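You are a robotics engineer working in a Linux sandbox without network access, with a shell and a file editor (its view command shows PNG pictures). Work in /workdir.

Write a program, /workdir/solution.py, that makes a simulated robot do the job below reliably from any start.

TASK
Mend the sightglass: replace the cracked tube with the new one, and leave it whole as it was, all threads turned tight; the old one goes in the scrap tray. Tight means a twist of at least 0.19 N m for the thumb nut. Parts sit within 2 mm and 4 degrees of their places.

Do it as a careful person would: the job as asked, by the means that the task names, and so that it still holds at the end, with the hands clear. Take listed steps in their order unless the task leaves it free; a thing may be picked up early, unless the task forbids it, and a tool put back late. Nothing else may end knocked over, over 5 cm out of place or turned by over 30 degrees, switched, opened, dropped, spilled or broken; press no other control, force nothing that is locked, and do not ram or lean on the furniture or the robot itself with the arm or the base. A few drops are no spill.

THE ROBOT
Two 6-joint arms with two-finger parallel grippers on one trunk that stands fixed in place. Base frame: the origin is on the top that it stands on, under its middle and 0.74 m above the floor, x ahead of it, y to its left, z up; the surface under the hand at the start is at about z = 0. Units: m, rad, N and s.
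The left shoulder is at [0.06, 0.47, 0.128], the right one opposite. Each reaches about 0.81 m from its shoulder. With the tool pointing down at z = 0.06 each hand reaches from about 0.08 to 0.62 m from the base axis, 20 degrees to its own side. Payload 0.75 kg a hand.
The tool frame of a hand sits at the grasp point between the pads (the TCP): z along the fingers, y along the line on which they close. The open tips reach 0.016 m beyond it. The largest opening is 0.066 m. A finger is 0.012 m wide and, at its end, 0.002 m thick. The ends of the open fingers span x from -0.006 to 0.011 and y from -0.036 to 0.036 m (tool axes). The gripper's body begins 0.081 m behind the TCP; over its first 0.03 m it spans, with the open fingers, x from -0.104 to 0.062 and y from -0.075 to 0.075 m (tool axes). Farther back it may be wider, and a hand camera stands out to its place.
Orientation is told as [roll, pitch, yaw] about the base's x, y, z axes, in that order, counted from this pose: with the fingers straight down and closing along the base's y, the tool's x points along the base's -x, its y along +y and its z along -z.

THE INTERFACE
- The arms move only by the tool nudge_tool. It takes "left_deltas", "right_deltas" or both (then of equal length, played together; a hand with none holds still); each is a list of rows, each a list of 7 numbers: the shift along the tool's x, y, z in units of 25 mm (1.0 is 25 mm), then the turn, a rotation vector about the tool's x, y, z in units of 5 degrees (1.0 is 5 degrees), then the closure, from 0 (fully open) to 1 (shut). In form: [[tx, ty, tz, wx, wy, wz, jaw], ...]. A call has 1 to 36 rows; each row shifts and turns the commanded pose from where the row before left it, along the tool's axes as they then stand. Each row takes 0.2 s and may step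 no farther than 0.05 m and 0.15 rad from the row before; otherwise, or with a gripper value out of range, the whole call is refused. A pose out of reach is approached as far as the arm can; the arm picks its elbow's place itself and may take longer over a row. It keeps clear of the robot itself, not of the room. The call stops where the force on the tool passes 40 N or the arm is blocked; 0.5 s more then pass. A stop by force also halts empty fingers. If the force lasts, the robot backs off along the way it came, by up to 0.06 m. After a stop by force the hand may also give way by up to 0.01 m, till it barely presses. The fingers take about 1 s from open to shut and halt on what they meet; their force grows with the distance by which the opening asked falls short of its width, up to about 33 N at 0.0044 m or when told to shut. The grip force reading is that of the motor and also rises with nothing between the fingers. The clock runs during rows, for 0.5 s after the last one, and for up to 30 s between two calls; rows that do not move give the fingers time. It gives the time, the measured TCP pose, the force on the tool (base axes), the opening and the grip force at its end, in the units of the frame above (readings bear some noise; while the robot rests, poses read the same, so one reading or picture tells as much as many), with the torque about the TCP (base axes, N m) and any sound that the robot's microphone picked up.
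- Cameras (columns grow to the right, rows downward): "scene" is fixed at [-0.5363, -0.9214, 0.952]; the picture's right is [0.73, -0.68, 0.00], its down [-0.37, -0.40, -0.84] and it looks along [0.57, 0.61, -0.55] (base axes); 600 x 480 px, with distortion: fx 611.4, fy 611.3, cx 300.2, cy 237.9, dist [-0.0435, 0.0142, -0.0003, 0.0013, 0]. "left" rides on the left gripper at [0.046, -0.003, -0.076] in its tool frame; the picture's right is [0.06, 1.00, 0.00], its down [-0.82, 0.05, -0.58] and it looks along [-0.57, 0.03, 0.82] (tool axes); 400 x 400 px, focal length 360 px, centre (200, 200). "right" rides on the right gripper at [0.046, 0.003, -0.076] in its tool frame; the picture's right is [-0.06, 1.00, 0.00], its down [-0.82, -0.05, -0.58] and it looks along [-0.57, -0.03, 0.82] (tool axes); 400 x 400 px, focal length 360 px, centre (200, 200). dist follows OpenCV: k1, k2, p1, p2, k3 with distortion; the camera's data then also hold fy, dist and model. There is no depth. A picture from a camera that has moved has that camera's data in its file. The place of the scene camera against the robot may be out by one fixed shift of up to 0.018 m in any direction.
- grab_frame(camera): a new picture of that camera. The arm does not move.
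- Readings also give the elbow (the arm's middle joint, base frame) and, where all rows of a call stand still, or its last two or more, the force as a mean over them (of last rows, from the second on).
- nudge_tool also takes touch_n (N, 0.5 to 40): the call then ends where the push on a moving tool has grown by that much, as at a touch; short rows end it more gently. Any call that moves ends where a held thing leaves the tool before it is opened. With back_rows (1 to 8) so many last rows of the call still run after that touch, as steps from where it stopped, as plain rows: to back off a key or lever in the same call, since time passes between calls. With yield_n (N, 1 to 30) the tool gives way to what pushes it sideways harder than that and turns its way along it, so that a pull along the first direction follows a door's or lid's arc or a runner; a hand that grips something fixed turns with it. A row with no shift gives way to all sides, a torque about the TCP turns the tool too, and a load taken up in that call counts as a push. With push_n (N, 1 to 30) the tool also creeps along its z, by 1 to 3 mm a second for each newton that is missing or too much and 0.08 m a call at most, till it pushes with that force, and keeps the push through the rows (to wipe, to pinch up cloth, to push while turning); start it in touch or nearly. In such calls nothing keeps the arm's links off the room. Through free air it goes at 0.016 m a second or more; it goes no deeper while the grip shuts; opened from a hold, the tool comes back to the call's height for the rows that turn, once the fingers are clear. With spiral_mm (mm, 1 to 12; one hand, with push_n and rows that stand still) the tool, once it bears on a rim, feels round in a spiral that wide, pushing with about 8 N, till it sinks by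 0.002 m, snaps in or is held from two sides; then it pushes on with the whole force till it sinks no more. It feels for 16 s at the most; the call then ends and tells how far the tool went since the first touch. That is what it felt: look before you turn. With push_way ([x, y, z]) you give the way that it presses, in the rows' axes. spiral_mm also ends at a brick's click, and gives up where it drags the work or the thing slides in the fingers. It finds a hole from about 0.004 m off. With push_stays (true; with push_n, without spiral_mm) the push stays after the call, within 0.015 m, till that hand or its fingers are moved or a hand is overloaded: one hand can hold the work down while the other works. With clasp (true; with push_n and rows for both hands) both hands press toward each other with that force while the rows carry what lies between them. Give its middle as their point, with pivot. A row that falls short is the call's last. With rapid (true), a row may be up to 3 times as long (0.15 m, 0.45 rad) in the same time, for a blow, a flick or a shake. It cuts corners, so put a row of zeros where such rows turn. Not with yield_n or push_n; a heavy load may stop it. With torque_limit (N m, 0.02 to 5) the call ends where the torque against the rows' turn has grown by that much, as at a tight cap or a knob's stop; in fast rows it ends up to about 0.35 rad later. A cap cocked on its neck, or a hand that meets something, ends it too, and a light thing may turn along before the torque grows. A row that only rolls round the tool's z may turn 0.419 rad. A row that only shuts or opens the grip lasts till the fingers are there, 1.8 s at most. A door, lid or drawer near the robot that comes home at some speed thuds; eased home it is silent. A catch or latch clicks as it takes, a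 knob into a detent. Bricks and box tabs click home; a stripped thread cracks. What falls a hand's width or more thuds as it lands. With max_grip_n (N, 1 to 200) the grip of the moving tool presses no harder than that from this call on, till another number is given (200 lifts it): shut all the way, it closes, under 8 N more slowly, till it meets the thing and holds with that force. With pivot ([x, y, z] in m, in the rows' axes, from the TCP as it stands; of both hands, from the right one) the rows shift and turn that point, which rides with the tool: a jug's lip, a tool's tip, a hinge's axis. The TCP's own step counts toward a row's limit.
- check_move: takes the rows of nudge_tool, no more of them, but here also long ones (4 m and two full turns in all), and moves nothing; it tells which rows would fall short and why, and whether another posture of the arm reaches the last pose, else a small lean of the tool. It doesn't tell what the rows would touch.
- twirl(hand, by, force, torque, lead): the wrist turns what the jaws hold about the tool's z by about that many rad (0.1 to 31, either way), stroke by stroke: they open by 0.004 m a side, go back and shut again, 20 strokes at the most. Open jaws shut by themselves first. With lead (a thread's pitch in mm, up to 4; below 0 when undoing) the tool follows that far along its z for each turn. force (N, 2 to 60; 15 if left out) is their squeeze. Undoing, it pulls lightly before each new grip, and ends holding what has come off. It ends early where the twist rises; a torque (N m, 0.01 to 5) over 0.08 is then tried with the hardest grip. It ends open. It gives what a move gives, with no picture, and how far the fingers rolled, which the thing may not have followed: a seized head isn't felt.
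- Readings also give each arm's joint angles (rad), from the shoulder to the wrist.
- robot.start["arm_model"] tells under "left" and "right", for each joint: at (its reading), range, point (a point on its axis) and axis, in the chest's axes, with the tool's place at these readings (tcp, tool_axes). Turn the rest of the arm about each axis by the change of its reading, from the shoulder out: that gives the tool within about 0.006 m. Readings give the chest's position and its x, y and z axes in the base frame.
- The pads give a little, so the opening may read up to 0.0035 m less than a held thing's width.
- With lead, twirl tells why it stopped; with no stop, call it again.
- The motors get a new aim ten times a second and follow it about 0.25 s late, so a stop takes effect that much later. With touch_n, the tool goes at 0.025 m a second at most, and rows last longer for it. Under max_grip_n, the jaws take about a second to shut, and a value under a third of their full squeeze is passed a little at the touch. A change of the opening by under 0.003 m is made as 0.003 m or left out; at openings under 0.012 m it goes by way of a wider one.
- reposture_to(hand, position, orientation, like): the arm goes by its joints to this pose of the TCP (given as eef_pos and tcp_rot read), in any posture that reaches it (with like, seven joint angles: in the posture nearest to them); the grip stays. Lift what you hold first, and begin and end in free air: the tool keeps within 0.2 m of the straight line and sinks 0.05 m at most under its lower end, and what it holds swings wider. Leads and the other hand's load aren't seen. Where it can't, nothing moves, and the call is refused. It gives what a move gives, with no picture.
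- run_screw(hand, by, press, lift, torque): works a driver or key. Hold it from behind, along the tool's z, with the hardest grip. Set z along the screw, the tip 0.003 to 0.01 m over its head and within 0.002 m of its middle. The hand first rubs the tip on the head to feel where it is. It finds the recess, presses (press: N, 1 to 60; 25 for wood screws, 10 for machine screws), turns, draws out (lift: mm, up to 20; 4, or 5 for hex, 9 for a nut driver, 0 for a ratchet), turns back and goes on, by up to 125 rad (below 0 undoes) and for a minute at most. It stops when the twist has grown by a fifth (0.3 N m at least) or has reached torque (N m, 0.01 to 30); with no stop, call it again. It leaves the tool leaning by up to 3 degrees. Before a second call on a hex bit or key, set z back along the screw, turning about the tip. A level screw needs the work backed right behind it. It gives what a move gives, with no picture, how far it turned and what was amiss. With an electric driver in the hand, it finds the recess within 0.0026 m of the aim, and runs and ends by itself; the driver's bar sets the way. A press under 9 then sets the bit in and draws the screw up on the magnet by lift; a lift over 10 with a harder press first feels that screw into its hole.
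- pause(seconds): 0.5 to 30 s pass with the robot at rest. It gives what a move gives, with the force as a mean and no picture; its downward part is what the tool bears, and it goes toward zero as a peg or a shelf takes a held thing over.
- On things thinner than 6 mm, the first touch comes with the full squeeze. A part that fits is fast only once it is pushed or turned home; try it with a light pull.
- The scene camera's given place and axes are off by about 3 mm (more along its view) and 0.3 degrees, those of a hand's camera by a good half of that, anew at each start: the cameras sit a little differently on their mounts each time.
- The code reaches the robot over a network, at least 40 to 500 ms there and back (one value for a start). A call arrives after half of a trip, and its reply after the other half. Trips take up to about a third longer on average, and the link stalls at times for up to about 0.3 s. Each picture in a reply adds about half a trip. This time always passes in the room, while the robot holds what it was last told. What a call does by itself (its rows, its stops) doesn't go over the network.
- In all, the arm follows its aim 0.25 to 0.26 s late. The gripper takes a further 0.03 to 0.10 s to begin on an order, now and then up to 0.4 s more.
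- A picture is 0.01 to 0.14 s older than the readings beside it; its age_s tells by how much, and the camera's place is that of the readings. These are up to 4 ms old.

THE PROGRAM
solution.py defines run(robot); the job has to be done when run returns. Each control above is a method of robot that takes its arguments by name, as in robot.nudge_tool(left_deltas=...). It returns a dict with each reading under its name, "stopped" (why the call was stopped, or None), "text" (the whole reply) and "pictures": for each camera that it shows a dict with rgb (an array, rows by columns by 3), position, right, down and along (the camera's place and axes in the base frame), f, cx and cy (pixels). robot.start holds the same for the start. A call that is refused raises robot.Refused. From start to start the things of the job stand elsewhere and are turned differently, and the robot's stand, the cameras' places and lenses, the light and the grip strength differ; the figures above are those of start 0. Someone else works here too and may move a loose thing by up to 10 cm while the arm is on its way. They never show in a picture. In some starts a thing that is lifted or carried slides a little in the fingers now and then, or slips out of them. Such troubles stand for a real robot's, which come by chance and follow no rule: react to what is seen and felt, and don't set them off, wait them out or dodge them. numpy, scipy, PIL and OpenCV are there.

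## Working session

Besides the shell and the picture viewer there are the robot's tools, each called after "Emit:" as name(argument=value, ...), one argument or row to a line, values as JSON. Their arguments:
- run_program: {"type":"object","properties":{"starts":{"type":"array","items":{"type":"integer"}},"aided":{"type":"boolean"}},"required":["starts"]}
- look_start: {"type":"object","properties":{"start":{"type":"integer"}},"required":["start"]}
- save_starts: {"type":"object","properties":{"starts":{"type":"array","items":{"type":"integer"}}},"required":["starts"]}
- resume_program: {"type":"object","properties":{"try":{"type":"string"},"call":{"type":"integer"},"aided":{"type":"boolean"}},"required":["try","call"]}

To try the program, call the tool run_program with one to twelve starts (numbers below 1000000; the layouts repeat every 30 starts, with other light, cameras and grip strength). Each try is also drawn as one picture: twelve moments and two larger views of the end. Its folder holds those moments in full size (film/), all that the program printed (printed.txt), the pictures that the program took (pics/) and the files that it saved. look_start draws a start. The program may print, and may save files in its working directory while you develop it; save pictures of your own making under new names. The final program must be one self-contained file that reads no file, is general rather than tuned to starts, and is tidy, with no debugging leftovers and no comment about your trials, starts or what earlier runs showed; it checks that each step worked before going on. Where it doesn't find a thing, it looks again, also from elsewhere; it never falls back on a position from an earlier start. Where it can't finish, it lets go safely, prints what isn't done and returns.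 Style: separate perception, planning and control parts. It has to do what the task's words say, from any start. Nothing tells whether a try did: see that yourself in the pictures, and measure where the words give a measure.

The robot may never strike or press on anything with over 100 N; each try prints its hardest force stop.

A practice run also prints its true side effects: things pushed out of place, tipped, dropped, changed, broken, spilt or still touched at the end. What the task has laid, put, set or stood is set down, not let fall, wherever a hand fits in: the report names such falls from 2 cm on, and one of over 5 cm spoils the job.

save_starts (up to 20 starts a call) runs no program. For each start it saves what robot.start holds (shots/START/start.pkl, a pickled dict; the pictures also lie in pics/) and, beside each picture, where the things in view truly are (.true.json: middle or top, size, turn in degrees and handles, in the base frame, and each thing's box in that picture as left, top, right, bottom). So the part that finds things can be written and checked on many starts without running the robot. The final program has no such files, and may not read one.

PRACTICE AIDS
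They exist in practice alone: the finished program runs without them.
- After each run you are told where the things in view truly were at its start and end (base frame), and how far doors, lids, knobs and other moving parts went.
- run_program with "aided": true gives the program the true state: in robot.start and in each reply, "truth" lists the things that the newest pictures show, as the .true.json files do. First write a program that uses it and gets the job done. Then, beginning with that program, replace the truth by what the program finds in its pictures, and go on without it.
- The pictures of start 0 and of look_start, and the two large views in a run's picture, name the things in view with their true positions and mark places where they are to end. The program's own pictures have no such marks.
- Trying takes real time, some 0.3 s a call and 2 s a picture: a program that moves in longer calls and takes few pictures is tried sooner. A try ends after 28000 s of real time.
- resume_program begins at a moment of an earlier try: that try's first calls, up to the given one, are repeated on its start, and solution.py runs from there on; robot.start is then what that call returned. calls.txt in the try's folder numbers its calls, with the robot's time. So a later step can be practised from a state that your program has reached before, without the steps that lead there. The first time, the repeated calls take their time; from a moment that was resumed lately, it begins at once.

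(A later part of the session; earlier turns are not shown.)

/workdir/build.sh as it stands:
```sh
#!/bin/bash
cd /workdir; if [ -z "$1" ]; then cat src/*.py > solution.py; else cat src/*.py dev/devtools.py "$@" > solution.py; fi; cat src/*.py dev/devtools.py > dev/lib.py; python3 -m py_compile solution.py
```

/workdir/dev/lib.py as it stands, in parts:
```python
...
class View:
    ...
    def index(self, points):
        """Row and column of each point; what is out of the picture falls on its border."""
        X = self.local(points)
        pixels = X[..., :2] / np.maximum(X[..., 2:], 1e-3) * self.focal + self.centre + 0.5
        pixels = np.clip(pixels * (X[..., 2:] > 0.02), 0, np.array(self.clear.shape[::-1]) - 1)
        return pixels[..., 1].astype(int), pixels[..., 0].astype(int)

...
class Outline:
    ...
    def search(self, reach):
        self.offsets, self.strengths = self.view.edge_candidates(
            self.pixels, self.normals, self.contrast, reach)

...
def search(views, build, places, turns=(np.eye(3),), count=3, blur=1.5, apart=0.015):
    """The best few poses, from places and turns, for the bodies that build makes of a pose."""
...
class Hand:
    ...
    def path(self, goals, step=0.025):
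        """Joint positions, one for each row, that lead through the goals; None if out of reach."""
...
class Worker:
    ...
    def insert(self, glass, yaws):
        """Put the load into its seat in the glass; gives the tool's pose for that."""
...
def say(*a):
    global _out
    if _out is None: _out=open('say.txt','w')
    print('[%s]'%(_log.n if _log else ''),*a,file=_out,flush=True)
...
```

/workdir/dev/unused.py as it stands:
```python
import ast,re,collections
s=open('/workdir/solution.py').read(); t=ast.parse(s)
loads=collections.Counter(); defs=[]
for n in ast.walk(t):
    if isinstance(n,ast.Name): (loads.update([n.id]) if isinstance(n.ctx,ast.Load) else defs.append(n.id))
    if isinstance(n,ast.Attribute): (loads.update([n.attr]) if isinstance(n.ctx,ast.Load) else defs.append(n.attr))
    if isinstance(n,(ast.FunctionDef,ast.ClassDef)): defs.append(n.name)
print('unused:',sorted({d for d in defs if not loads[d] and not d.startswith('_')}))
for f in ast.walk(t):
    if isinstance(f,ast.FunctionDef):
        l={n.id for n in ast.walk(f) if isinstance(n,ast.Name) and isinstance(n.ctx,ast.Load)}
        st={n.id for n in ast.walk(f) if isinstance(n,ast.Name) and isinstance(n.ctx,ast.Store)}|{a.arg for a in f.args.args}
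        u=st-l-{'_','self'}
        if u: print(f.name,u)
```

```bash
cd /workdir && cat > /tmp/w.py <<'E'
import sys; sys.path.insert(0,'/workdir/dev')
import pickle,re
def readlog(d):
    L=[]
    with open(d+'/log.pkl','rb') as f:
        while True:
            try: L.append(pickle.load(f))
            except EOFError: return L
for run in sys.argv[1:]:
    d='/workdir/runs/'+run
    L=readlog(d); S=open(d+'/say.txt').read().split('\n')
    for l in S:
        if "grasp ['upper seal'] True" in l:
            n=int(l[1:l.index(']')])
            out=[]
            for k in range(n,n+9):
                r=L[k][2]
                if 'left_width' in r and L[k][0]=='nudge_tool':
                    t=[x for x in r.get('truth',[]) if x['name']=='rubber seal' and x.get('tilt',0)>90 ]
                    out.append('%.1f/%.0fN/z%.0f'%(r['left_width']*1e3,r['left_grasp_force'],r['left_eef_pos'][2]*1e3))
            print(run[-3:],n,' '.join(out))
E
python3 /tmp/w.py 086_start343 086_start348 086_start341 086_start346 086_start344 086_start345 086_start347; python3 - <<'E'
import pickle
L=[]
with open('/workdir/runs/086_start343/log.pkl','rb') as f:
    while True:
        try: L.append(pickle.load(f))
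        except EOFError: break
print(L[394][2]['text'][:1500]); print(len(L[394][1]['left_deltas']))
import numpy as np
print(np.round(L[394][1]['left_deltas'],2))
E
```

```text
343 269 7.0/33N/z147 7.0/33N/z149 7.0/33N/z153 7.0/33N/z157 7.0/33N/z74 7.0/33N/z63
343 390 5.7/33N/z19 5.7/33N/z34 0.0/26N/z158 21.9/0N/z158 21.9/0N/z179 65.9/0N/z246
348 240 7.0/33N/z151 7.0/33N/z152 7.0/33N/z157 7.0/33N/z162 5.6/33N/z77 5.6/33N/z68
348 365 5.9/33N/z23 5.9/33N/z38 0.0/24N/z251 22.0/0N/z251 22.0/0N/z267 65.5/0N/z249
341 243 6.9/33N/z149 6.9/33N/z150 6.9/33N/z152 6.9/33N/z161 6.9/33N/z77 6.9/33N/z66
341 365 5.7/33N/z23 5.7/33N/z38 5.7/33N/z182 5.7/32N/z176 5.7/33N/z165 5.7/33N/z162
346 279 7.0/32N/z151 7.0/33N/z152 7.0/33N/z157 7.0/33N/z161 7.0/33N/z80 7.0/33N/z66
346 420 6.0/33N/z20 6.0/33N/z35 5.7/33N/z187 5.7/33N/z171 5.7/34N/z165 5.7/33N/z159
344 248 6.8/33N/z150 6.8/33N/z155 6.8/33N/z156 6.8/33N/z161 6.8/34N/z77 6.8/33N/z67
344 372 6.8/33N/z22 6.8/33N/z39 6.8/33N/z183 6.8/33N/z175 6.8/33N/z169 6.8/33N/z162
345 254 6.9/33N/z148 6.9/33N/z151 6.9/32N/z154 6.9/33N/z159 6.9/34N/z76 6.9/33N/z66
345 385 7.0/33N/z18 6.9/33N/z35 6.9/32N/z180 6.9/33N/z172 6.9/33N/z163 6.9/33N/z160
347 244 7.0/33N/z150 6.9/33N/z151 6.9/33N/z156 6.9/33N/z160 6.9/33N/z76 6.9/33N/z66
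347 359 6.9/33N/z25 6.9/33N/z40 6.9/33N/z181 6.9/33N/z174 6.9/33N/z169 6.9/33N/z167
t: 716.6
left_eef_pos: [0.0748, 0.1478, 0.1577]
left_tcp_rot: [0.043, 0.024, -1.154]
left_contact_force: [0.5, -3.5, 2.3]
left_ft_torque: [0.23, 0.06, 0.03]
left_width: 0.0
left_grasp_force: 25.6
left_joint angles: [1.545, -0.065, 0.0, 1.885, -0.031, 1.363, 0.398]
left_elbow: [0.061, 0.4302, 0.4311]
right_eef_pos: [0.2999, -0.4694, 0.326]
right_tcp_rot: [-0.004, 0.012, -0.002]
right_contact_force: [0.0, -0.3, -0.3]
right_ft_torque: [-0.02, -0.01, -0.02]
right_width: 0.0659
right_grasp_force: 0.2
right_joint angles: [0.003, -0.335, 0.0, 1.585, -0.003, 1.904, 0.003]
right_elbow: [0.018, -0.4701, 0.4311]
left joints allow a turn about the tool's z of: [3.316, -2.618]
chest position: [-0.0001, 0.0, 0.128]
chest axes: [[1.0, 0.0, 0.0], [0.0, 1.0, 0.0], [0.0, 0.0, 1.0]]
stopped in row 17 (left hand): the held thing left the tool; the commanded pose is now the measured one
29
[[ 0.   -0.01 -0.84 -0.   -0.03  0.05  1.  ]
 [ 0.02  0.03 -0.82 -0.02  0.   -0.02  1.  ]
 [ 0.03  0.08 -0.81 -0.01  0.   -0.08  1.  ]
 [ 0.02  0.03 -0.81 -0.01  0.   -0.02  1.  ]
 [-0.22  0.75  0.35 -0.    0.32 -1.46  1.  ]
 [-0.21  0.73  0.02  0.02  0.03 -1.4   1.  ]
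 [-0.25  0.74  0.03  0.02  0.03 -1.4   1.  ]
 [-0.29  0.75  0.03  0.01  0.03 -1.4   1.  ]
 [-0.25  0.74 -0.45  0.06  0.14 -1.44  1.  ]
 [-0.19  0.38 -0.29  0.01  0.02 -0.71  1.  ]
 [-0.2   0.38 -0.29  0.01  0.02 -0.71  1.  ]
 [-0.21  0.38 -0.29  0.01  0.02 -0.71  1.  ]
 [-0.22  0.38 -0.29  0.01  0.02 -0.71  1.  ]
 [-0.46  0.75  0.02  0.02  0.03 -1.4   1.  ]
 [-0.51  0.75  0.02  0.02  0.04 -1.4   1.  ]
 [-0.55  0.74  0.02  0.01  0.04 -1.4   1.  ]
 [-0.3   0.37 -0.23  0.01  0.02 -0.71  1.  ]
 [-0.32  0.36 -0.23  0.01  0.02 -0.71  1.  ]
 [-0.33  0.36 -0.29  0.    0.02 -0.71  1.  ]
 [-0.34  0.36 -0.29  0.    0.02 -0.71  1.  ]
 [-0.35  0.35 -0.29  0.    0.02 -0.71  1.  ]
 [-0.37  0.35 -0.29  0.    0.02 -0.71  1.  ]
 [-0.38  0.33  0.01  0.    0.02 -0.7   1.  ]
 [-0.39  0.33  0.01  0.    0.02 -0.7   1.  ]
 [-0.4   0.32  0.01  0.    0.02 -0.7   1.  ]
 [-0.41  0.31  0.01  0.    0.02 -0.7   1.  ]
 [ 0.02  0.03  0.85 -0.07  0.    0.03  1.  ]
 [ 0.    0.    0.    0.    0.    0.    1.  ]
 [ 0.    0.    0.    0.    0.    0.    1.  ]]
```

```bash
cd /workdir && python3 - <<'E'
import glob,re,collections
import numpy as np
seen=set(); n=collections.Counter()
for f in sorted(glob.glob('runs/*_start*/say.txt')):
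    run=f.split('/')[1]; L=open(f).read().split('\n')
    if not any('===== find_glass' in l for l in L): continue
    step=''; first=False
    for i,l in enumerate(L):
        if '=====' in l: step=l.split()[-1]
        if 'grasp [' in l or 'unscrew [' in l: first=True
        m=re.search(r'hold ([a-z ]+) \[([^\]]*)\]',l)
        if m and 'fit' not in l:
            v=np.array(m.group(2).split(),float)
            if first: n[m.group(1)]+=1
            if abs(v[:3]).max()>3.3 or abs(v[3:5]).max()>3: print(run,step,m.group(1),np.round(v,1).tolist())
            first=False
        if 'NOTE dropped' in l: print(run,step,l[l.find('dropped'):][:110])
print(n)
E
```

```text
046_start123 take_tube_out cracked tube [-4.2, -0.0, 1.0, 0.0, -2.7, -0.0]
046_start128 scrap_tube cracked tube [3.0, 0.0, 10.8, -0.1, 2.6, -0.0]
046_start130 take_flange_off top flange [1.9, 0.0, 0.4, -0.2, 4.2, 0.1]
047_start106 take_tube_out cracked tube [-3.4, 0.3, 0.4, -0.1, -2.0, 0.0]
047_start106 put_tube_in new tube [3.9, 0.2, 3.2, -0.2, 3.3, -0.0]
047_start130 take_tube_out cracked tube [-3.5, 0.6, 1.2, -0.3, -2.8, 0.0]
048_start161 take_tube_out cracked tube [-4.2, 0.4, 0.4, -0.1, -2.7, 0.0]
048_start167 scrap_tube cracked tube [0.3, 0.4, 11.9, -0.2, 0.2, 0.0]
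050_start175 put_flange_on top flange [-1.8, -2.2, -3.1, 3.3, -0.0, -1.2]
050_start175 put_nuts_on thumb nut [-2.3, 0.0, 3.4, -0.1, 0.2, 0.0]
050_start182 take_tube_out cracked tube [-6.1, -1.0, -2.9, 0.8, -4.0, -0.0]
072_start186 scrap_tube cracked tube [-1.2, -0.0, 6.3, 0.0, 0.3, 0.0]
072_start191 take_flange_off dropped top flange [249.83 284.02  60.37] [([0.245, 0.269, 0.017], 0)]
072_start191 take_tube_out cracked tube [-3.9, 1.0, 0.1, -0.7, -2.9, 0.0]
072_start191 scrap_tube cracked tube [2.2, -0.4, 5.6, 0.2, 2.1, -0.0]
072_start192 take_tube_out cracked tube [-4.6, 0.8, -0.0, -0.6, -2.9, 0.0]
072_start194 take_tube_out cracked tube [-4.0, 1.2, -0.4, -0.8, -2.4, 0.0]
075_start196 take_tube_out cracked tube [-3.4, 0.3, 0.0, -0.2, -2.1, 0.0]
075_start203 scrap_tube cracked tube [-0.6, 0.3, 8.9, -0.3, 0.4, 0.0]
079_start212 take_tube_out cracked tube [-4.0, 0.4, -0.4, -0.4, -3.0, 0.0]
079_start302 take_tube_out cracked tube [-5.5, 1.2, -0.9, -1.0, -4.0, 0.0]
079_start302 scrap_tube cracked tube [1.0, -0.1, 9.1, 0.0, 2.0, 0.0]
079_start304 take_flange_off dropped top flange [189.54 289.36  18.49] [([0.194, 0.288, 0.017], 0)]
080_start307 scrap_tube cracked tube [0.0, -0.0, 9.0, 0.1, 0.6, 0.0]
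080_start315 take_tube_out cracked tube [-1.6, -0.5, 4.7, 0.5, -0.4, -0.0]
081_start306 take_flange_off dropped top flange [-30.66 249.12  39.06] [([-0.04, 0.251, 0.017], 0)]
081_start321 take_tube_out cracked tube [-3.8, 0.3, 3.9, -0.2, -4.9, 0.0]
081_start323 take_tube_out cracked tube [-4.4, 0.4, -0.5, -0.3, -2.8, 0.0]
081_start324 take_tube_out cracked tube [-3.4, 0.6, 0.2, -0.4, -2.2, 0.0]
082_start327 take_nuts_off thumb nut [0.3, 0.4, 6.0, 0.0, 0.7, 0.0]
082_start330 take_tube_out cracked tube [-5.9, -0.2, 8.9, 0.5, -5.3, -0.0]
082_start332 put_nuts_on thumb nut [-0.3, 0.1, 3.8, 0.0, 0.9, 0.0]
082_start332 scrap_tube cracked tube [3.3, 0.4, 2.4, -0.2, 4.1, -0.0]
082_start333 put_nuts_on thumb nut [1.0, -0.0, 4.3, -0.0, 0.6, -0.0]
082_start335 put_tube_in new tube [1.6, 0.0, 4.0, 0.0, 1.0, 0.0]
086_start343 put_seal_on dropped upper seal [ 49.61 138.31 137.81] [([0.084, 0.16, 0.006], 0)]
086_start345 take_nuts_off thumb nut [0.8, -0.8, 5.8, 0.0, 1.0, 0.0]
086_start345 take_tube_out cracked tube [-4.8, 1.0, -1.0, -0.8, -3.8, 0.0]
086_start347 put_flange_on top flange [0.4, -2.1, -2.6, 3.2, 0.3, -1.3]
086_start348 put_seal_on dropped upper seal [-102.5   275.    228.52] [([-0.089, -0.261, 0.025], 84)]
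Counter({'thumb nut': 748, 'top flange': 253, 'upper seal': 251, 'cracked tube': 251, 'new tube': 127})
```

```bash
cd /workdir && diff -r src dev/src_v3 && echo same; awk 'length>100' src/*.py | wc -l; ./build.sh; python3 dev/unused.py; wc -l solution.py; grep -nE "open\(|pickle|truth|say\(|imwrite|/workdir" solution.py; sed -n 1,40p solution.py; md5sum solution.py; cp solution.py dev/solution_v3.py
```

```text
same
0
unused: []
2152 solution.py
"""Mend the sight glass: put the new tube in place of the cracked one, and scrap that.

Parts of this file, in order: geometry, the parts' shapes, perception, planning, control,
and the job itself.
"""

from contextlib import suppress
from itertools import product

import cv2
import numpy as np
from scipy import ndimage
from scipy.spatial.transform import Rotation

# --------------------------------------------------------------------------------------
# Geometry
# --------------------------------------------------------------------------------------

MM = 0.001
DEG = np.pi / 180
TURN = 2 * np.pi
FINGERS_DOWN = np.diag([-1.0, 1.0, -1.0])
BLUE_LINE = 2


def rot(vector):
    return cv2.Rodrigues(np.asarray(vector, float))[0]


def rotvec(matrix):
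    return Rotation.from_matrix(matrix).as_rotvec()


def pose(position=(0, 0, 0), axes=None):
    T = np.eye(4)
    T[:3, 3] = position
    if axes is not None:
        T[:3, :3] = axes
    return T

00acf705c883a5141cfcb94c3d6f38cd  solution.py
```

Emit:
run_program(
  starts=[225,226,227,228,229,230,231,232,233,234,235,236],
)

```text
start 225: the program ran to its end; ended at 1297 s after 832 calls; force stops 0; side effects: none; picture: runs/087_start225/film.png
truly, at the start (base frame, m): new tube middle [0.248, 0.438, 0.038], turned 176.0 degrees; top flange middle [0.17, 0.11, 0.152], turned -90.0 degrees; thumb nut middle [0.214, 0.11, 0.164], turned -90.0 degrees; thumb nut middle [0.148, 0.148, 0.164], turned -90.0 degrees; thumb nut middle [0.148, 0.072, 0.164], turned -90.0 degrees; cracked tube middle [0.17, 0.11, 0.099], turned -90.0 degrees; scrap tray top [0.086, -0.194, 0.004], turned -64.0 degrees; leaflet middle [0.437, 0.276, 0.133], turned -108.0 degrees
truly, at the end (base frame, m): rubber seal middle [0.17, 0.11, 0.063], turned -90.0 degrees; new tube middle [0.17, 0.11, 0.099], turned 131.0 degrees; rubber seal middle [0.17, 0.11, 0.134], turned -93.0 degrees; top flange middle [0.17, 0.11, 0.152], turned -90.0 degrees; thumb nut middle [0.214, 0.11, 0.164], turned -45.0 degrees; thumb nut middle [0.148, 0.148, 0.164], turned -58.0 degrees; thumb nut middle [0.148, 0.072, 0.164], turned -34.0 degrees; cracked tube middle [0.085, -0.193, 0.042], turned -119.0 degrees; scrap tray top [0.086, -0.194, 0.004], turned -64.0 degrees; leaflet middle [0.437, 0.276, 0.133], turned -108.0 degrees; scrap tray middle [0.086, -0.194, 0.02], turned -64.0 degrees
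The sight glass is mended and the cracked tube is in the scrap tray.

start 226: the program ran to its end; ended at 1522 s after 883 calls; force stops 0; side effects: none; picture: runs/087_start226/film.png
truly, at the start (base frame, m): new tube middle [0.324, 0.223, 0.038], turned -162.0 degrees; top flange middle [0.17, 0.01, 0.152], turned -90.0 degrees; thumb nut middle [0.214, 0.01, 0.164], turned -90.0 degrees; thumb nut middle [0.148, 0.048, 0.164], turned -90.0 degrees; thumb nut middle [0.148, -0.028, 0.164], turned -90.0 degrees; cracked tube middle [0.17, 0.01, 0.099], turned -90.0 degrees; scrap tray top [0.135, -0.196, 0.004], turned -61.0 degrees; scrap tray middle [0.135, -0.196, 0.02], turned -61.0 degrees; leaflet middle [0.478, 0.268, 0.133], turned -88.0 degrees
truly, at the end (base frame, m): new tube middle [0.17, 0.009, 0.099], turned -161.0 degrees; rubber seal middle [0.17, 0.009, 0.134], turned -119.0 degrees; top flange middle [0.17, 0.009, 0.152], turned -90.0 degrees; thumb nut middle [0.214, 0.01, 0.164], turned -76.0 degrees; thumb nut middle [0.148, 0.048, 0.164], turned -18.0 degrees; thumb nut middle [0.148, -0.028, 0.164], turned -48.0 degrees; cracked tube middle [0.136, -0.195, 0.042], turned -90.0 degrees; leaflet middle [0.478, 0.268, 0.133], turned -88.0 degrees; scrap tray middle [0.135, -0.196, 0.02], turned -61.0 degrees
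The sight glass is mended and the cracked tube is in the scrap tray.

start 227: the program ran to its end; ended at 1459 s after 843 calls; force stops 0; side effects: none; picture: runs/087_start227/film.png
truly, at the start (base frame, m): new tube middle [0.189, 0.287, 0.038], turned -165.0 degrees; top flange middle [0.17, 0.11, 0.152], turned -90.0 degrees; thumb nut middle [0.214, 0.11, 0.164], turned -90.0 degrees; thumb nut middle [0.148, 0.148, 0.164], turned -90.0 degrees; thumb nut middle [0.148, 0.072, 0.164], turned -90.0 degrees; cracked tube middle [0.17, 0.11, 0.099], turned -90.0 degrees; scrap tray top [0.324, -0.083, 0.004], turned -74.0 degrees; leaflet middle [0.365, 0.287, 0.133], turned -84.0 degrees
truly, at the end (base frame, m): new tube middle [0.171, 0.109, 0.099], turned 179.0 degrees; top flange middle [0.17, 0.11, 0.152], turned -90.0 degrees; thumb nut middle [0.214, 0.11, 0.164], turned -72.0 degrees; thumb nut middle [0.148, 0.148, 0.164], turned -91.0 degrees; thumb nut middle [0.148, 0.072, 0.164], turned -26.0 degrees; cracked tube middle [0.323, -0.082, 0.042], turned -105.0 degrees; leaflet middle [0.365, 0.287, 0.133], turned -84.0 degrees
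The sight glass is mended and the cracked tube is in the scrap tray.

start 228: the program ran to its end; ended at 1567 s after 920 calls; force stops 0; side effects: none; picture: runs/087_start228/film.png
truly, at the start (base frame, m): new tube middle [0.065, 0.303, 0.038], turned 127.0 degrees; top flange middle [0.12, 0.11, 0.152], turned -90.0 degrees; thumb nut middle [0.164, 0.11, 0.164], turned -90.0 degrees; thumb nut middle [0.098, 0.148, 0.164], turned -90.0 degrees; thumb nut middle [0.098, 0.072, 0.164], turned -90.0 degrees; cracked tube middle [0.12, 0.11, 0.099], turned -90.0 degrees; scrap tray top [0.261, -0.081, 0.004], turned -124.0 degrees; leaflet middle [0.375, 0.312, 0.133], turned -75.0 degrees
truly, at the end (base frame, m): new tube middle [0.119, 0.109, 0.099], turned 130.0 degrees; rubber seal middle [0.119, 0.109, 0.135], turned -118.0 degrees; top flange middle [0.12, 0.109, 0.153], turned -90.0 degrees; thumb nut middle [0.164, 0.11, 0.164], turned 159.0 degrees; thumb nut middle [0.098, 0.148, 0.164], turned 151.0 degrees; thumb nut middle [0.098, 0.072, 0.164], turned 16.0 degrees; cracked tube middle [0.261, -0.076, 0.042], turned -104.0 degrees; scrap tray top [0.261, -0.081, 0.004], turned -124.0 degrees; leaflet middle [0.375, 0.312, 0.133], turned -75.0 degrees
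The sight glass is mended and the cracked tube is in the scrap tray.

start 229: the program ran to its end; ended at 1431 s after 879 calls; force stops 0; side effects: none; picture: runs/087_start229/film.png
truly, at the start (base frame, m): new tube middle [0.18, 0.397, 0.038], turned 94.0 degrees; top flange middle [0.17, 0.11, 0.152], turned -90.0 degrees; thumb nut middle [0.214, 0.11, 0.164], turned -90.0 degrees; thumb nut middle [0.148, 0.148, 0.164], turned -90.0 degrees; thumb nut middle [0.148, 0.072, 0.164], turned -90.0 degrees; cracked tube middle [0.17, 0.11, 0.099], turned -90.0 degrees; scrap tray top [0.129, -0.194, 0.004], turned -79.0 degrees; leaflet middle [0.38, 0.432, 0.133], turned -79.0 degrees
truly, at the end (base frame, m): new tube middle [0.17, 0.109, 0.099], turned 4.0 degrees; rubber seal middle [0.171, 0.11, 0.134], turned -31.0 degrees; top flange middle [0.171, 0.11, 0.152], turned -90.0 degrees; thumb nut middle [0.214, 0.11, 0.164], turned -58.0 degrees; thumb nut middle [0.148, 0.148, 0.164], turned -25.0 degrees; thumb nut middle [0.148, 0.072, 0.164], turned -118.0 degrees; cracked tube middle [0.132, -0.198, 0.042], turned -59.0 degrees; leaflet middle [0.38, 0.432, 0.133], turned -79.0 degrees; scrap tray middle [0.129, -0.194, 0.02], turned -79.0 degrees
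The sight glass is mended and the cracked tube is in the scrap tray.

start 230: the program ran to its end; ended at 1540 s after 972 calls; force stops 0; side effects: none; picture: runs/087_start230/film.png
truly, at the start (base frame, m): new tube middle [0.194, 0.357, 0.038], turned 37.0 degrees; top flange middle [0.17, 0.11, 0.152], turned -90.0 degrees; thumb nut middle [0.214, 0.11, 0.164], turned -90.0 degrees; thumb nut middle [0.148, 0.148, 0.164], turned -90.0 degrees; thumb nut middle [0.148, 0.072, 0.164], turned -90.0 degrees; cracked tube middle [0.17, 0.11, 0.099], turned -90.0 degrees; scrap tray top [0.219, -0.233, 0.004], turned -76.0 degrees; leaflet middle [0.42, 0.268, 0.133], turned -80.0 degrees; scrap tray middle [0.219, -0.233, 0.02], turned -76.0 degrees
truly, at the end (base frame, m): new tube middle [0.169, 0.11, 0.099], turned -13.0 degrees; rubber seal middle [0.169, 0.11, 0.134], turned -119.0 degrees; top flange middle [0.17, 0.111, 0.152], turned -90.0 degrees; thumb nut middle [0.214, 0.11, 0.164], turned -40.0 degrees; thumb nut middle [0.148, 0.148, 0.164], turned -44.0 degrees; thumb nut middle [0.148, 0.072, 0.164], turned -111.0 degrees; cracked tube middle [0.219, -0.233, 0.042], turned -136.0 degrees; leaflet middle [0.42, 0.268, 0.133], turned -80.0 degrees; scrap tray middle [0.219, -0.233, 0.02], turned -76.0 degrees
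The sight glass is mended and the cracked tube is in the scrap tray.

start 231: the program ran to its end; ended at 1625 s after 854 calls; force stops 0; side effects: none; picture: runs/087_start231/film.png
truly, at the start (base frame, m): rubber seal middle [0.17, 0.11, 0.063], turned -90.0 degrees; new tube middle [0.166, 0.247, 0.038], turned -177.0 degrees; top flange middle [0.17, 0.11, 0.152], turned -90.0 degrees; thumb nut middle [0.214, 0.11, 0.164], turned -90.0 degrees; thumb nut middle [0.148, 0.148, 0.164], turned -90.0 degrees; thumb nut middle [0.148, 0.072, 0.164], turned -90.0 degrees; cracked tube middle [0.17, 0.11, 0.099], turned -90.0 degrees; scrap tray top [0.261, -0.157, 0.004], turned -57.0 degrees; leaflet middle [0.405, 0.292, 0.133], turned -97.0 degrees; scrap tray middle [0.261, -0.157, 0.02], turned -57.0 degrees
truly, at the end (base frame, m): rubber seal middle [0.17, 0.111, 0.063], turned -89.0 degrees; new tube middle [0.171, 0.111, 0.099], turned 108.0 degrees; top flange middle [0.17, 0.109, 0.152], turned -90.0 degrees; thumb nut middle [0.214, 0.11, 0.164], turned -62.0 degrees; thumb nut middle [0.148, 0.148, 0.164], turned -17.0 degrees; thumb nut middle [0.148, 0.072, 0.164], turned -53.0 degrees; cracked tube middle [0.259, -0.157, 0.042], turned -105.0 degrees; scrap tray top [0.261, -0.157, 0.004], turned -57.0 degrees; leaflet middle [0.405, 0.292, 0.133], turned -97.0 degrees
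The sight glass is mended and the cracked tube is in the scrap tray.

start 232: the program ran to its end; ended at 1355 s after 848 calls; force stops 0; side effects: none; picture: runs/087_start232/film.png
truly, at the start (base frame, m): rubber seal middle [0.17, 0.11, 0.063], turned -90.0 degrees; new tube middle [-0.006, 0.256, 0.038], turned -114.0 degrees; top flange middle [0.17, 0.11, 0.152], turned -90.0 degrees; thumb nut middle [0.214, 0.11, 0.164], turned -90.0 degrees; thumb nut middle [0.148, 0.148, 0.164], turned -90.0 degrees; thumb nut middle [0.148, 0.072, 0.164], turned -90.0 degrees; cracked tube middle [0.17, 0.11, 0.099], turned -90.0 degrees; scrap tray top [0.317, -0.196, 0.004], turned -51.0 degrees; leaflet middle [0.413, 0.362, 0.133], turned -96.0 degrees; scrap tray middle [0.317, -0.196, 0.02], turned -51.0 degrees
truly, at the end (base frame, m): rubber seal middle [0.17, 0.11, 0.063], turned -87.0 degrees; new tube middle [0.171, 0.11, 0.099], turned -83.0 degrees; rubber seal middle [0.171, 0.109, 0.134], turned -165.0 degrees; top flange middle [0.17, 0.11, 0.152], turned -90.0 degrees; thumb nut middle [0.214, 0.11, 0.164], turned -62.0 degrees; thumb nut middle [0.148, 0.148, 0.164], turned -115.0 degrees; thumb nut middle [0.148, 0.072, 0.164], turned -63.0 degrees; cracked tube middle [0.317, -0.191, 0.042], turned -119.0 degrees; scrap tray top [0.317, -0.195, 0.004], turned -51.0 degrees; leaflet middle [0.413, 0.362, 0.133], turned -96.0 degrees; scrap tray middle [0.317, -0.195, 0.02], turned -51.0 degrees
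The sight glass is mended and the cracked tube is in the scrap tray.

start 233: the program ran to its end; ended at 1535 s after 949 calls; force stops 0; side effects: none; picture: runs/087_start233/film.png
truly, at the start (base frame, m): rubber seal middle [0.17, 0.11, 0.063], turned -90.0 degrees; top flange middle [0.17, 0.11, 0.152], turned -90.0 degrees; thumb nut middle [0.214, 0.11, 0.164], turned -90.0 degrees; thumb nut middle [0.148, 0.148, 0.164], turned -90.0 degrees; thumb nut middle [0.148, 0.072, 0.164], turned -90.0 degrees; cracked tube middle [0.17, 0.11, 0.099], turned -90.0 degrees; leaflet middle [0.406, 0.325, 0.133], turned -90.0 degrees; scrap tray middle [0.148, -0.211, 0.02], turned -86.0 degrees
truly, at the end (base frame, m): rubber seal middle [0.17, 0.11, 0.064], turned -90.0 degrees; new tube middle [0.17, 0.11, 0.099], turned -131.0 degrees; rubber seal middle [0.17, 0.11, 0.135], turned -122.0 degrees; top flange middle [0.17, 0.109, 0.153], turned -90.0 degrees; thumb nut middle [0.214, 0.11, 0.164], turned 153.0 degrees; thumb nut middle [0.148, 0.148, 0.164], turned 119.0 degrees; thumb nut middle [0.148, 0.072, 0.164], turned 152.0 degrees; cracked tube middle [0.15, -0.213, 0.042], turned -74.0 degrees; leaflet middle [0.406, 0.325, 0.133], turned -90.0 degrees; scrap tray middle [0.148, -0.211, 0.02], turned -86.0 degrees
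The sight glass is mended and the cracked tube is in the scrap tray.

start 234: the program ran to its end; ended at 1397 s after 838 calls; force stops 0; side effects: none; picture: runs/087_start234/film.png
truly, at the start (base frame, m): rubber seal middle [0.17, 0.06, 0.063], turned -90.0 degrees; new tube middle [0.327, 0.037, 0.038], turned -118.0 degrees; top flange middle [0.17, 0.06, 0.152], turned -90.0 degrees; thumb nut middle [0.214, 0.06, 0.164], turned -90.0 degrees; thumb nut middle [0.148, 0.098, 0.164], turned -90.0 degrees; thumb nut middle [0.148, 0.022, 0.164], turned -90.0 degrees; cracked tube middle [0.17, 0.06, 0.099], turned -90.0 degrees; scrap tray top [0.326, -0.267, 0.004], turned -113.0 degrees; leaflet middle [0.471, 0.311, 0.133], turned -86.0 degrees; scrap tray middle [0.326, -0.267, 0.02], turned -113.0 degrees
truly, at the end (base frame, m): rubber seal middle [0.169, 0.061, 0.063], turned -88.0 degrees; new tube middle [0.17, 0.06, 0.099], turned -148.0 degrees; rubber seal middle [0.17, 0.059, 0.134], turned -149.0 degrees; top flange middle [0.17, 0.059, 0.152], turned -90.0 degrees; thumb nut middle [0.214, 0.06, 0.164], turned -46.0 degrees; thumb nut middle [0.148, 0.098, 0.164], turned -31.0 degrees; thumb nut middle [0.148, 0.022, 0.164], turned -65.0 degrees; cracked tube middle [0.327, -0.262, 0.042], turned 105.0 degrees; scrap tray top [0.326, -0.267, 0.004], turned -113.0 degrees; leaflet middle [0.471, 0.311, 0.133], turned -86.0 degrees; scrap tray middle [0.326, -0.267, 0.02], turned -113.0 degrees
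The sight glass is mended and the cracked tube is in the scrap tray.

start 235: the program ran to its end; ended at 1497 s after 885 calls; force stops 0; side effects: none; picture: runs/087_start235/film.png
truly, at the start (base frame, m): rubber seal middle [0.22, 0.11, 0.063], turned -90.0 degrees; new tube middle [0.292, 0.306, 0.038], turned 10.0 degrees; top flange middle [0.22, 0.11, 0.152], turned -90.0 degrees; thumb nut middle [0.264, 0.11, 0.164], turned -90.0 degrees; thumb nut middle [0.198, 0.148, 0.164], turned -90.0 degrees; thumb nut middle [0.198, 0.072, 0.164], turned -90.0 degrees; cracked tube middle [0.22, 0.11, 0.099], turned -90.0 degrees; scrap tray top [0.213, -0.079, 0.004], turned -85.0 degrees; leaflet middle [0.503, 0.311, 0.133], turned -85.0 degrees
truly, at the end (base frame, m): rubber seal middle [0.22, 0.11, 0.063], turned -89.0 degrees; new tube middle [0.219, 0.11, 0.099], turned -5.0 degrees; rubber seal middle [0.22, 0.111, 0.134], turned -40.0 degrees; top flange middle [0.22, 0.11, 0.152], turned -90.0 degrees; thumb nut middle [0.264, 0.11, 0.164], turned -119.0 degrees; thumb nut middle [0.198, 0.148, 0.164], turned -56.0 degrees; thumb nut middle [0.198, 0.072, 0.164], turned -22.0 degrees; cracked tube middle [0.211, -0.081, 0.042], turned -137.0 degrees; scrap tray top [0.213, -0.079, 0.004], turned -85.0 degrees; leaflet middle [0.503, 0.311, 0.133], turned -85.0 degrees
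The sight glass is mended and the cracked tube is in the scrap tray.

start 236: the program ran to its end; ended at 1644 s after 1062 calls; force stops 0; side effects: none; picture: runs/087_start236/film.png
truly, at the start (base frame, m): new tube middle [0.128, 0.221, 0.038], turned -178.0 degrees; top flange middle [0.12, 0.06, 0.152], turned -90.0 degrees; thumb nut middle [0.164, 0.06, 0.164], turned -90.0 degrees; thumb nut middle [0.098, 0.098, 0.164], turned -90.0 degrees; thumb nut middle [0.098, 0.022, 0.164], turned -90.0 degrees; cracked tube middle [0.12, 0.06, 0.099], turned -90.0 degrees; scrap tray top [0.197, -0.144, 0.004], turned -94.0 degrees; leaflet middle [0.346, 0.306, 0.133], turned -76.0 degrees
truly, at the end (base frame, m): new tube middle [0.12, 0.06, 0.099], turned -179.0 degrees; rubber seal middle [0.12, 0.06, 0.134], turned -69.0 degrees; top flange middle [0.119, 0.061, 0.152], turned -90.0 degrees; thumb nut middle [0.164, 0.06, 0.163], turned 66.0 degrees; thumb nut middle [0.098, 0.098, 0.163], turned -175.0 degrees; thumb nut middle [0.098, 0.022, 0.164], turned -46.0 degrees; cracked tube middle [0.199, -0.146, 0.042], turned -90.0 degrees; leaflet middle [0.346, 0.306, 0.133], turned -76.0 degrees
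The sight glass is mended and the cracked tube is in the scrap tray.
```

View /workdir/runs/087_start227/film.png

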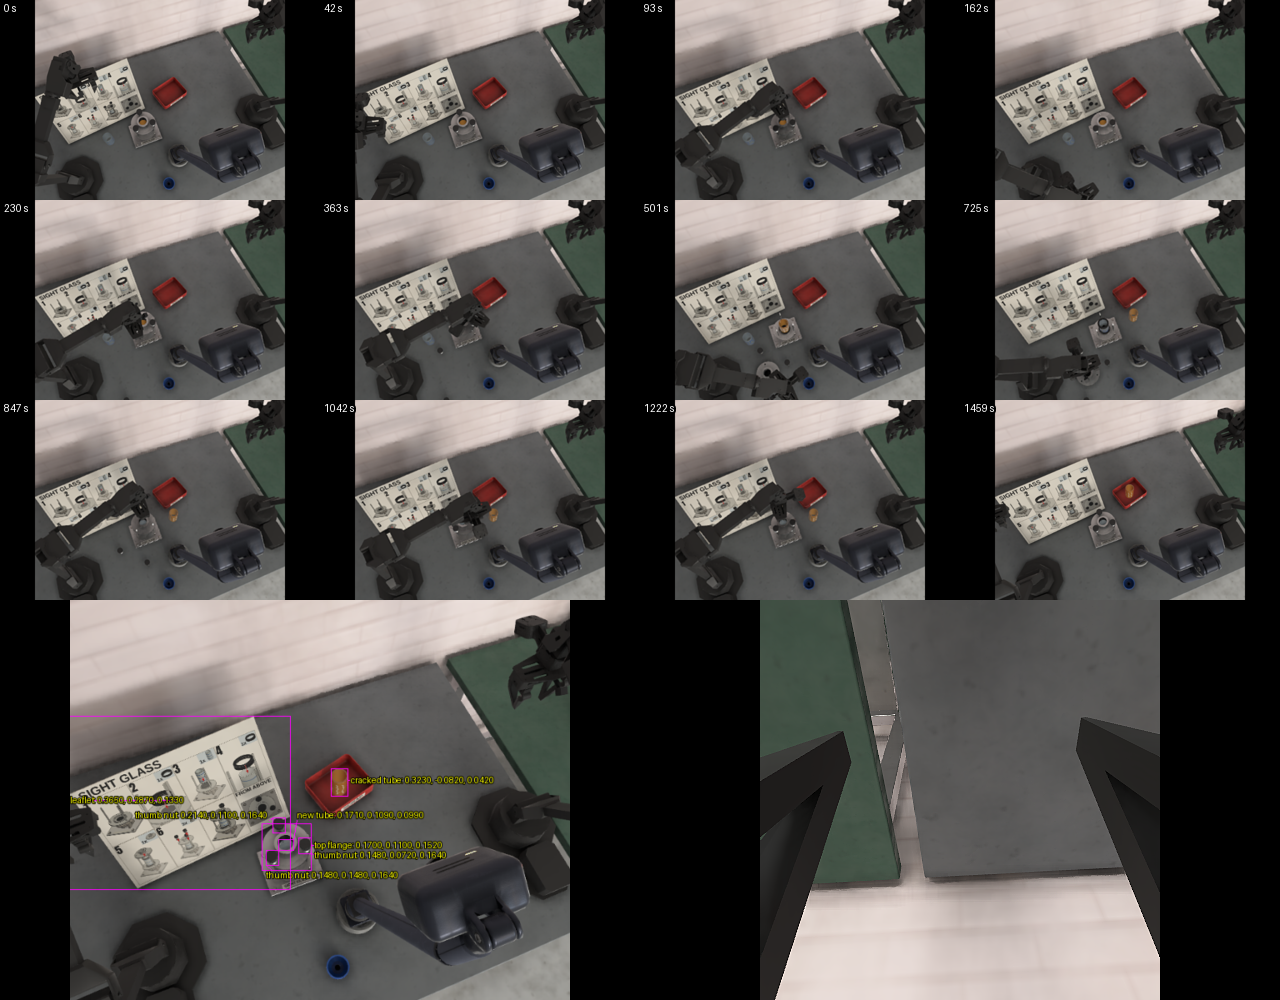

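```bash
cd /workdir && ls runs/087_start227 runs/087_start227/pics | head -20; ls runs/087_start227/pics | wc -l; ls runs/087_start227/film; df -h /workdir | tail -1
```

```text
runs/087_start227:
calls.txt
film
film.png
pics
printed.txt
solution.py

runs/087_start227/pics:
000_left.json
000_left.png
000_right.json
000_right.png
000_scene.json
000_scene.png
001_scene.json
001_scene.png
005_left.json
005_left.png
008_left.json
128
00_0s.png
01_42s.png
02_93s.png
03_162s.png
04_230s.png
05_363s.png
06_501s.png
07_725s.png
08_847s.png
09_1042s.png
10_1222s.png
11_1459s.png
/dev/vda        252G   14G   68G  18% /
```

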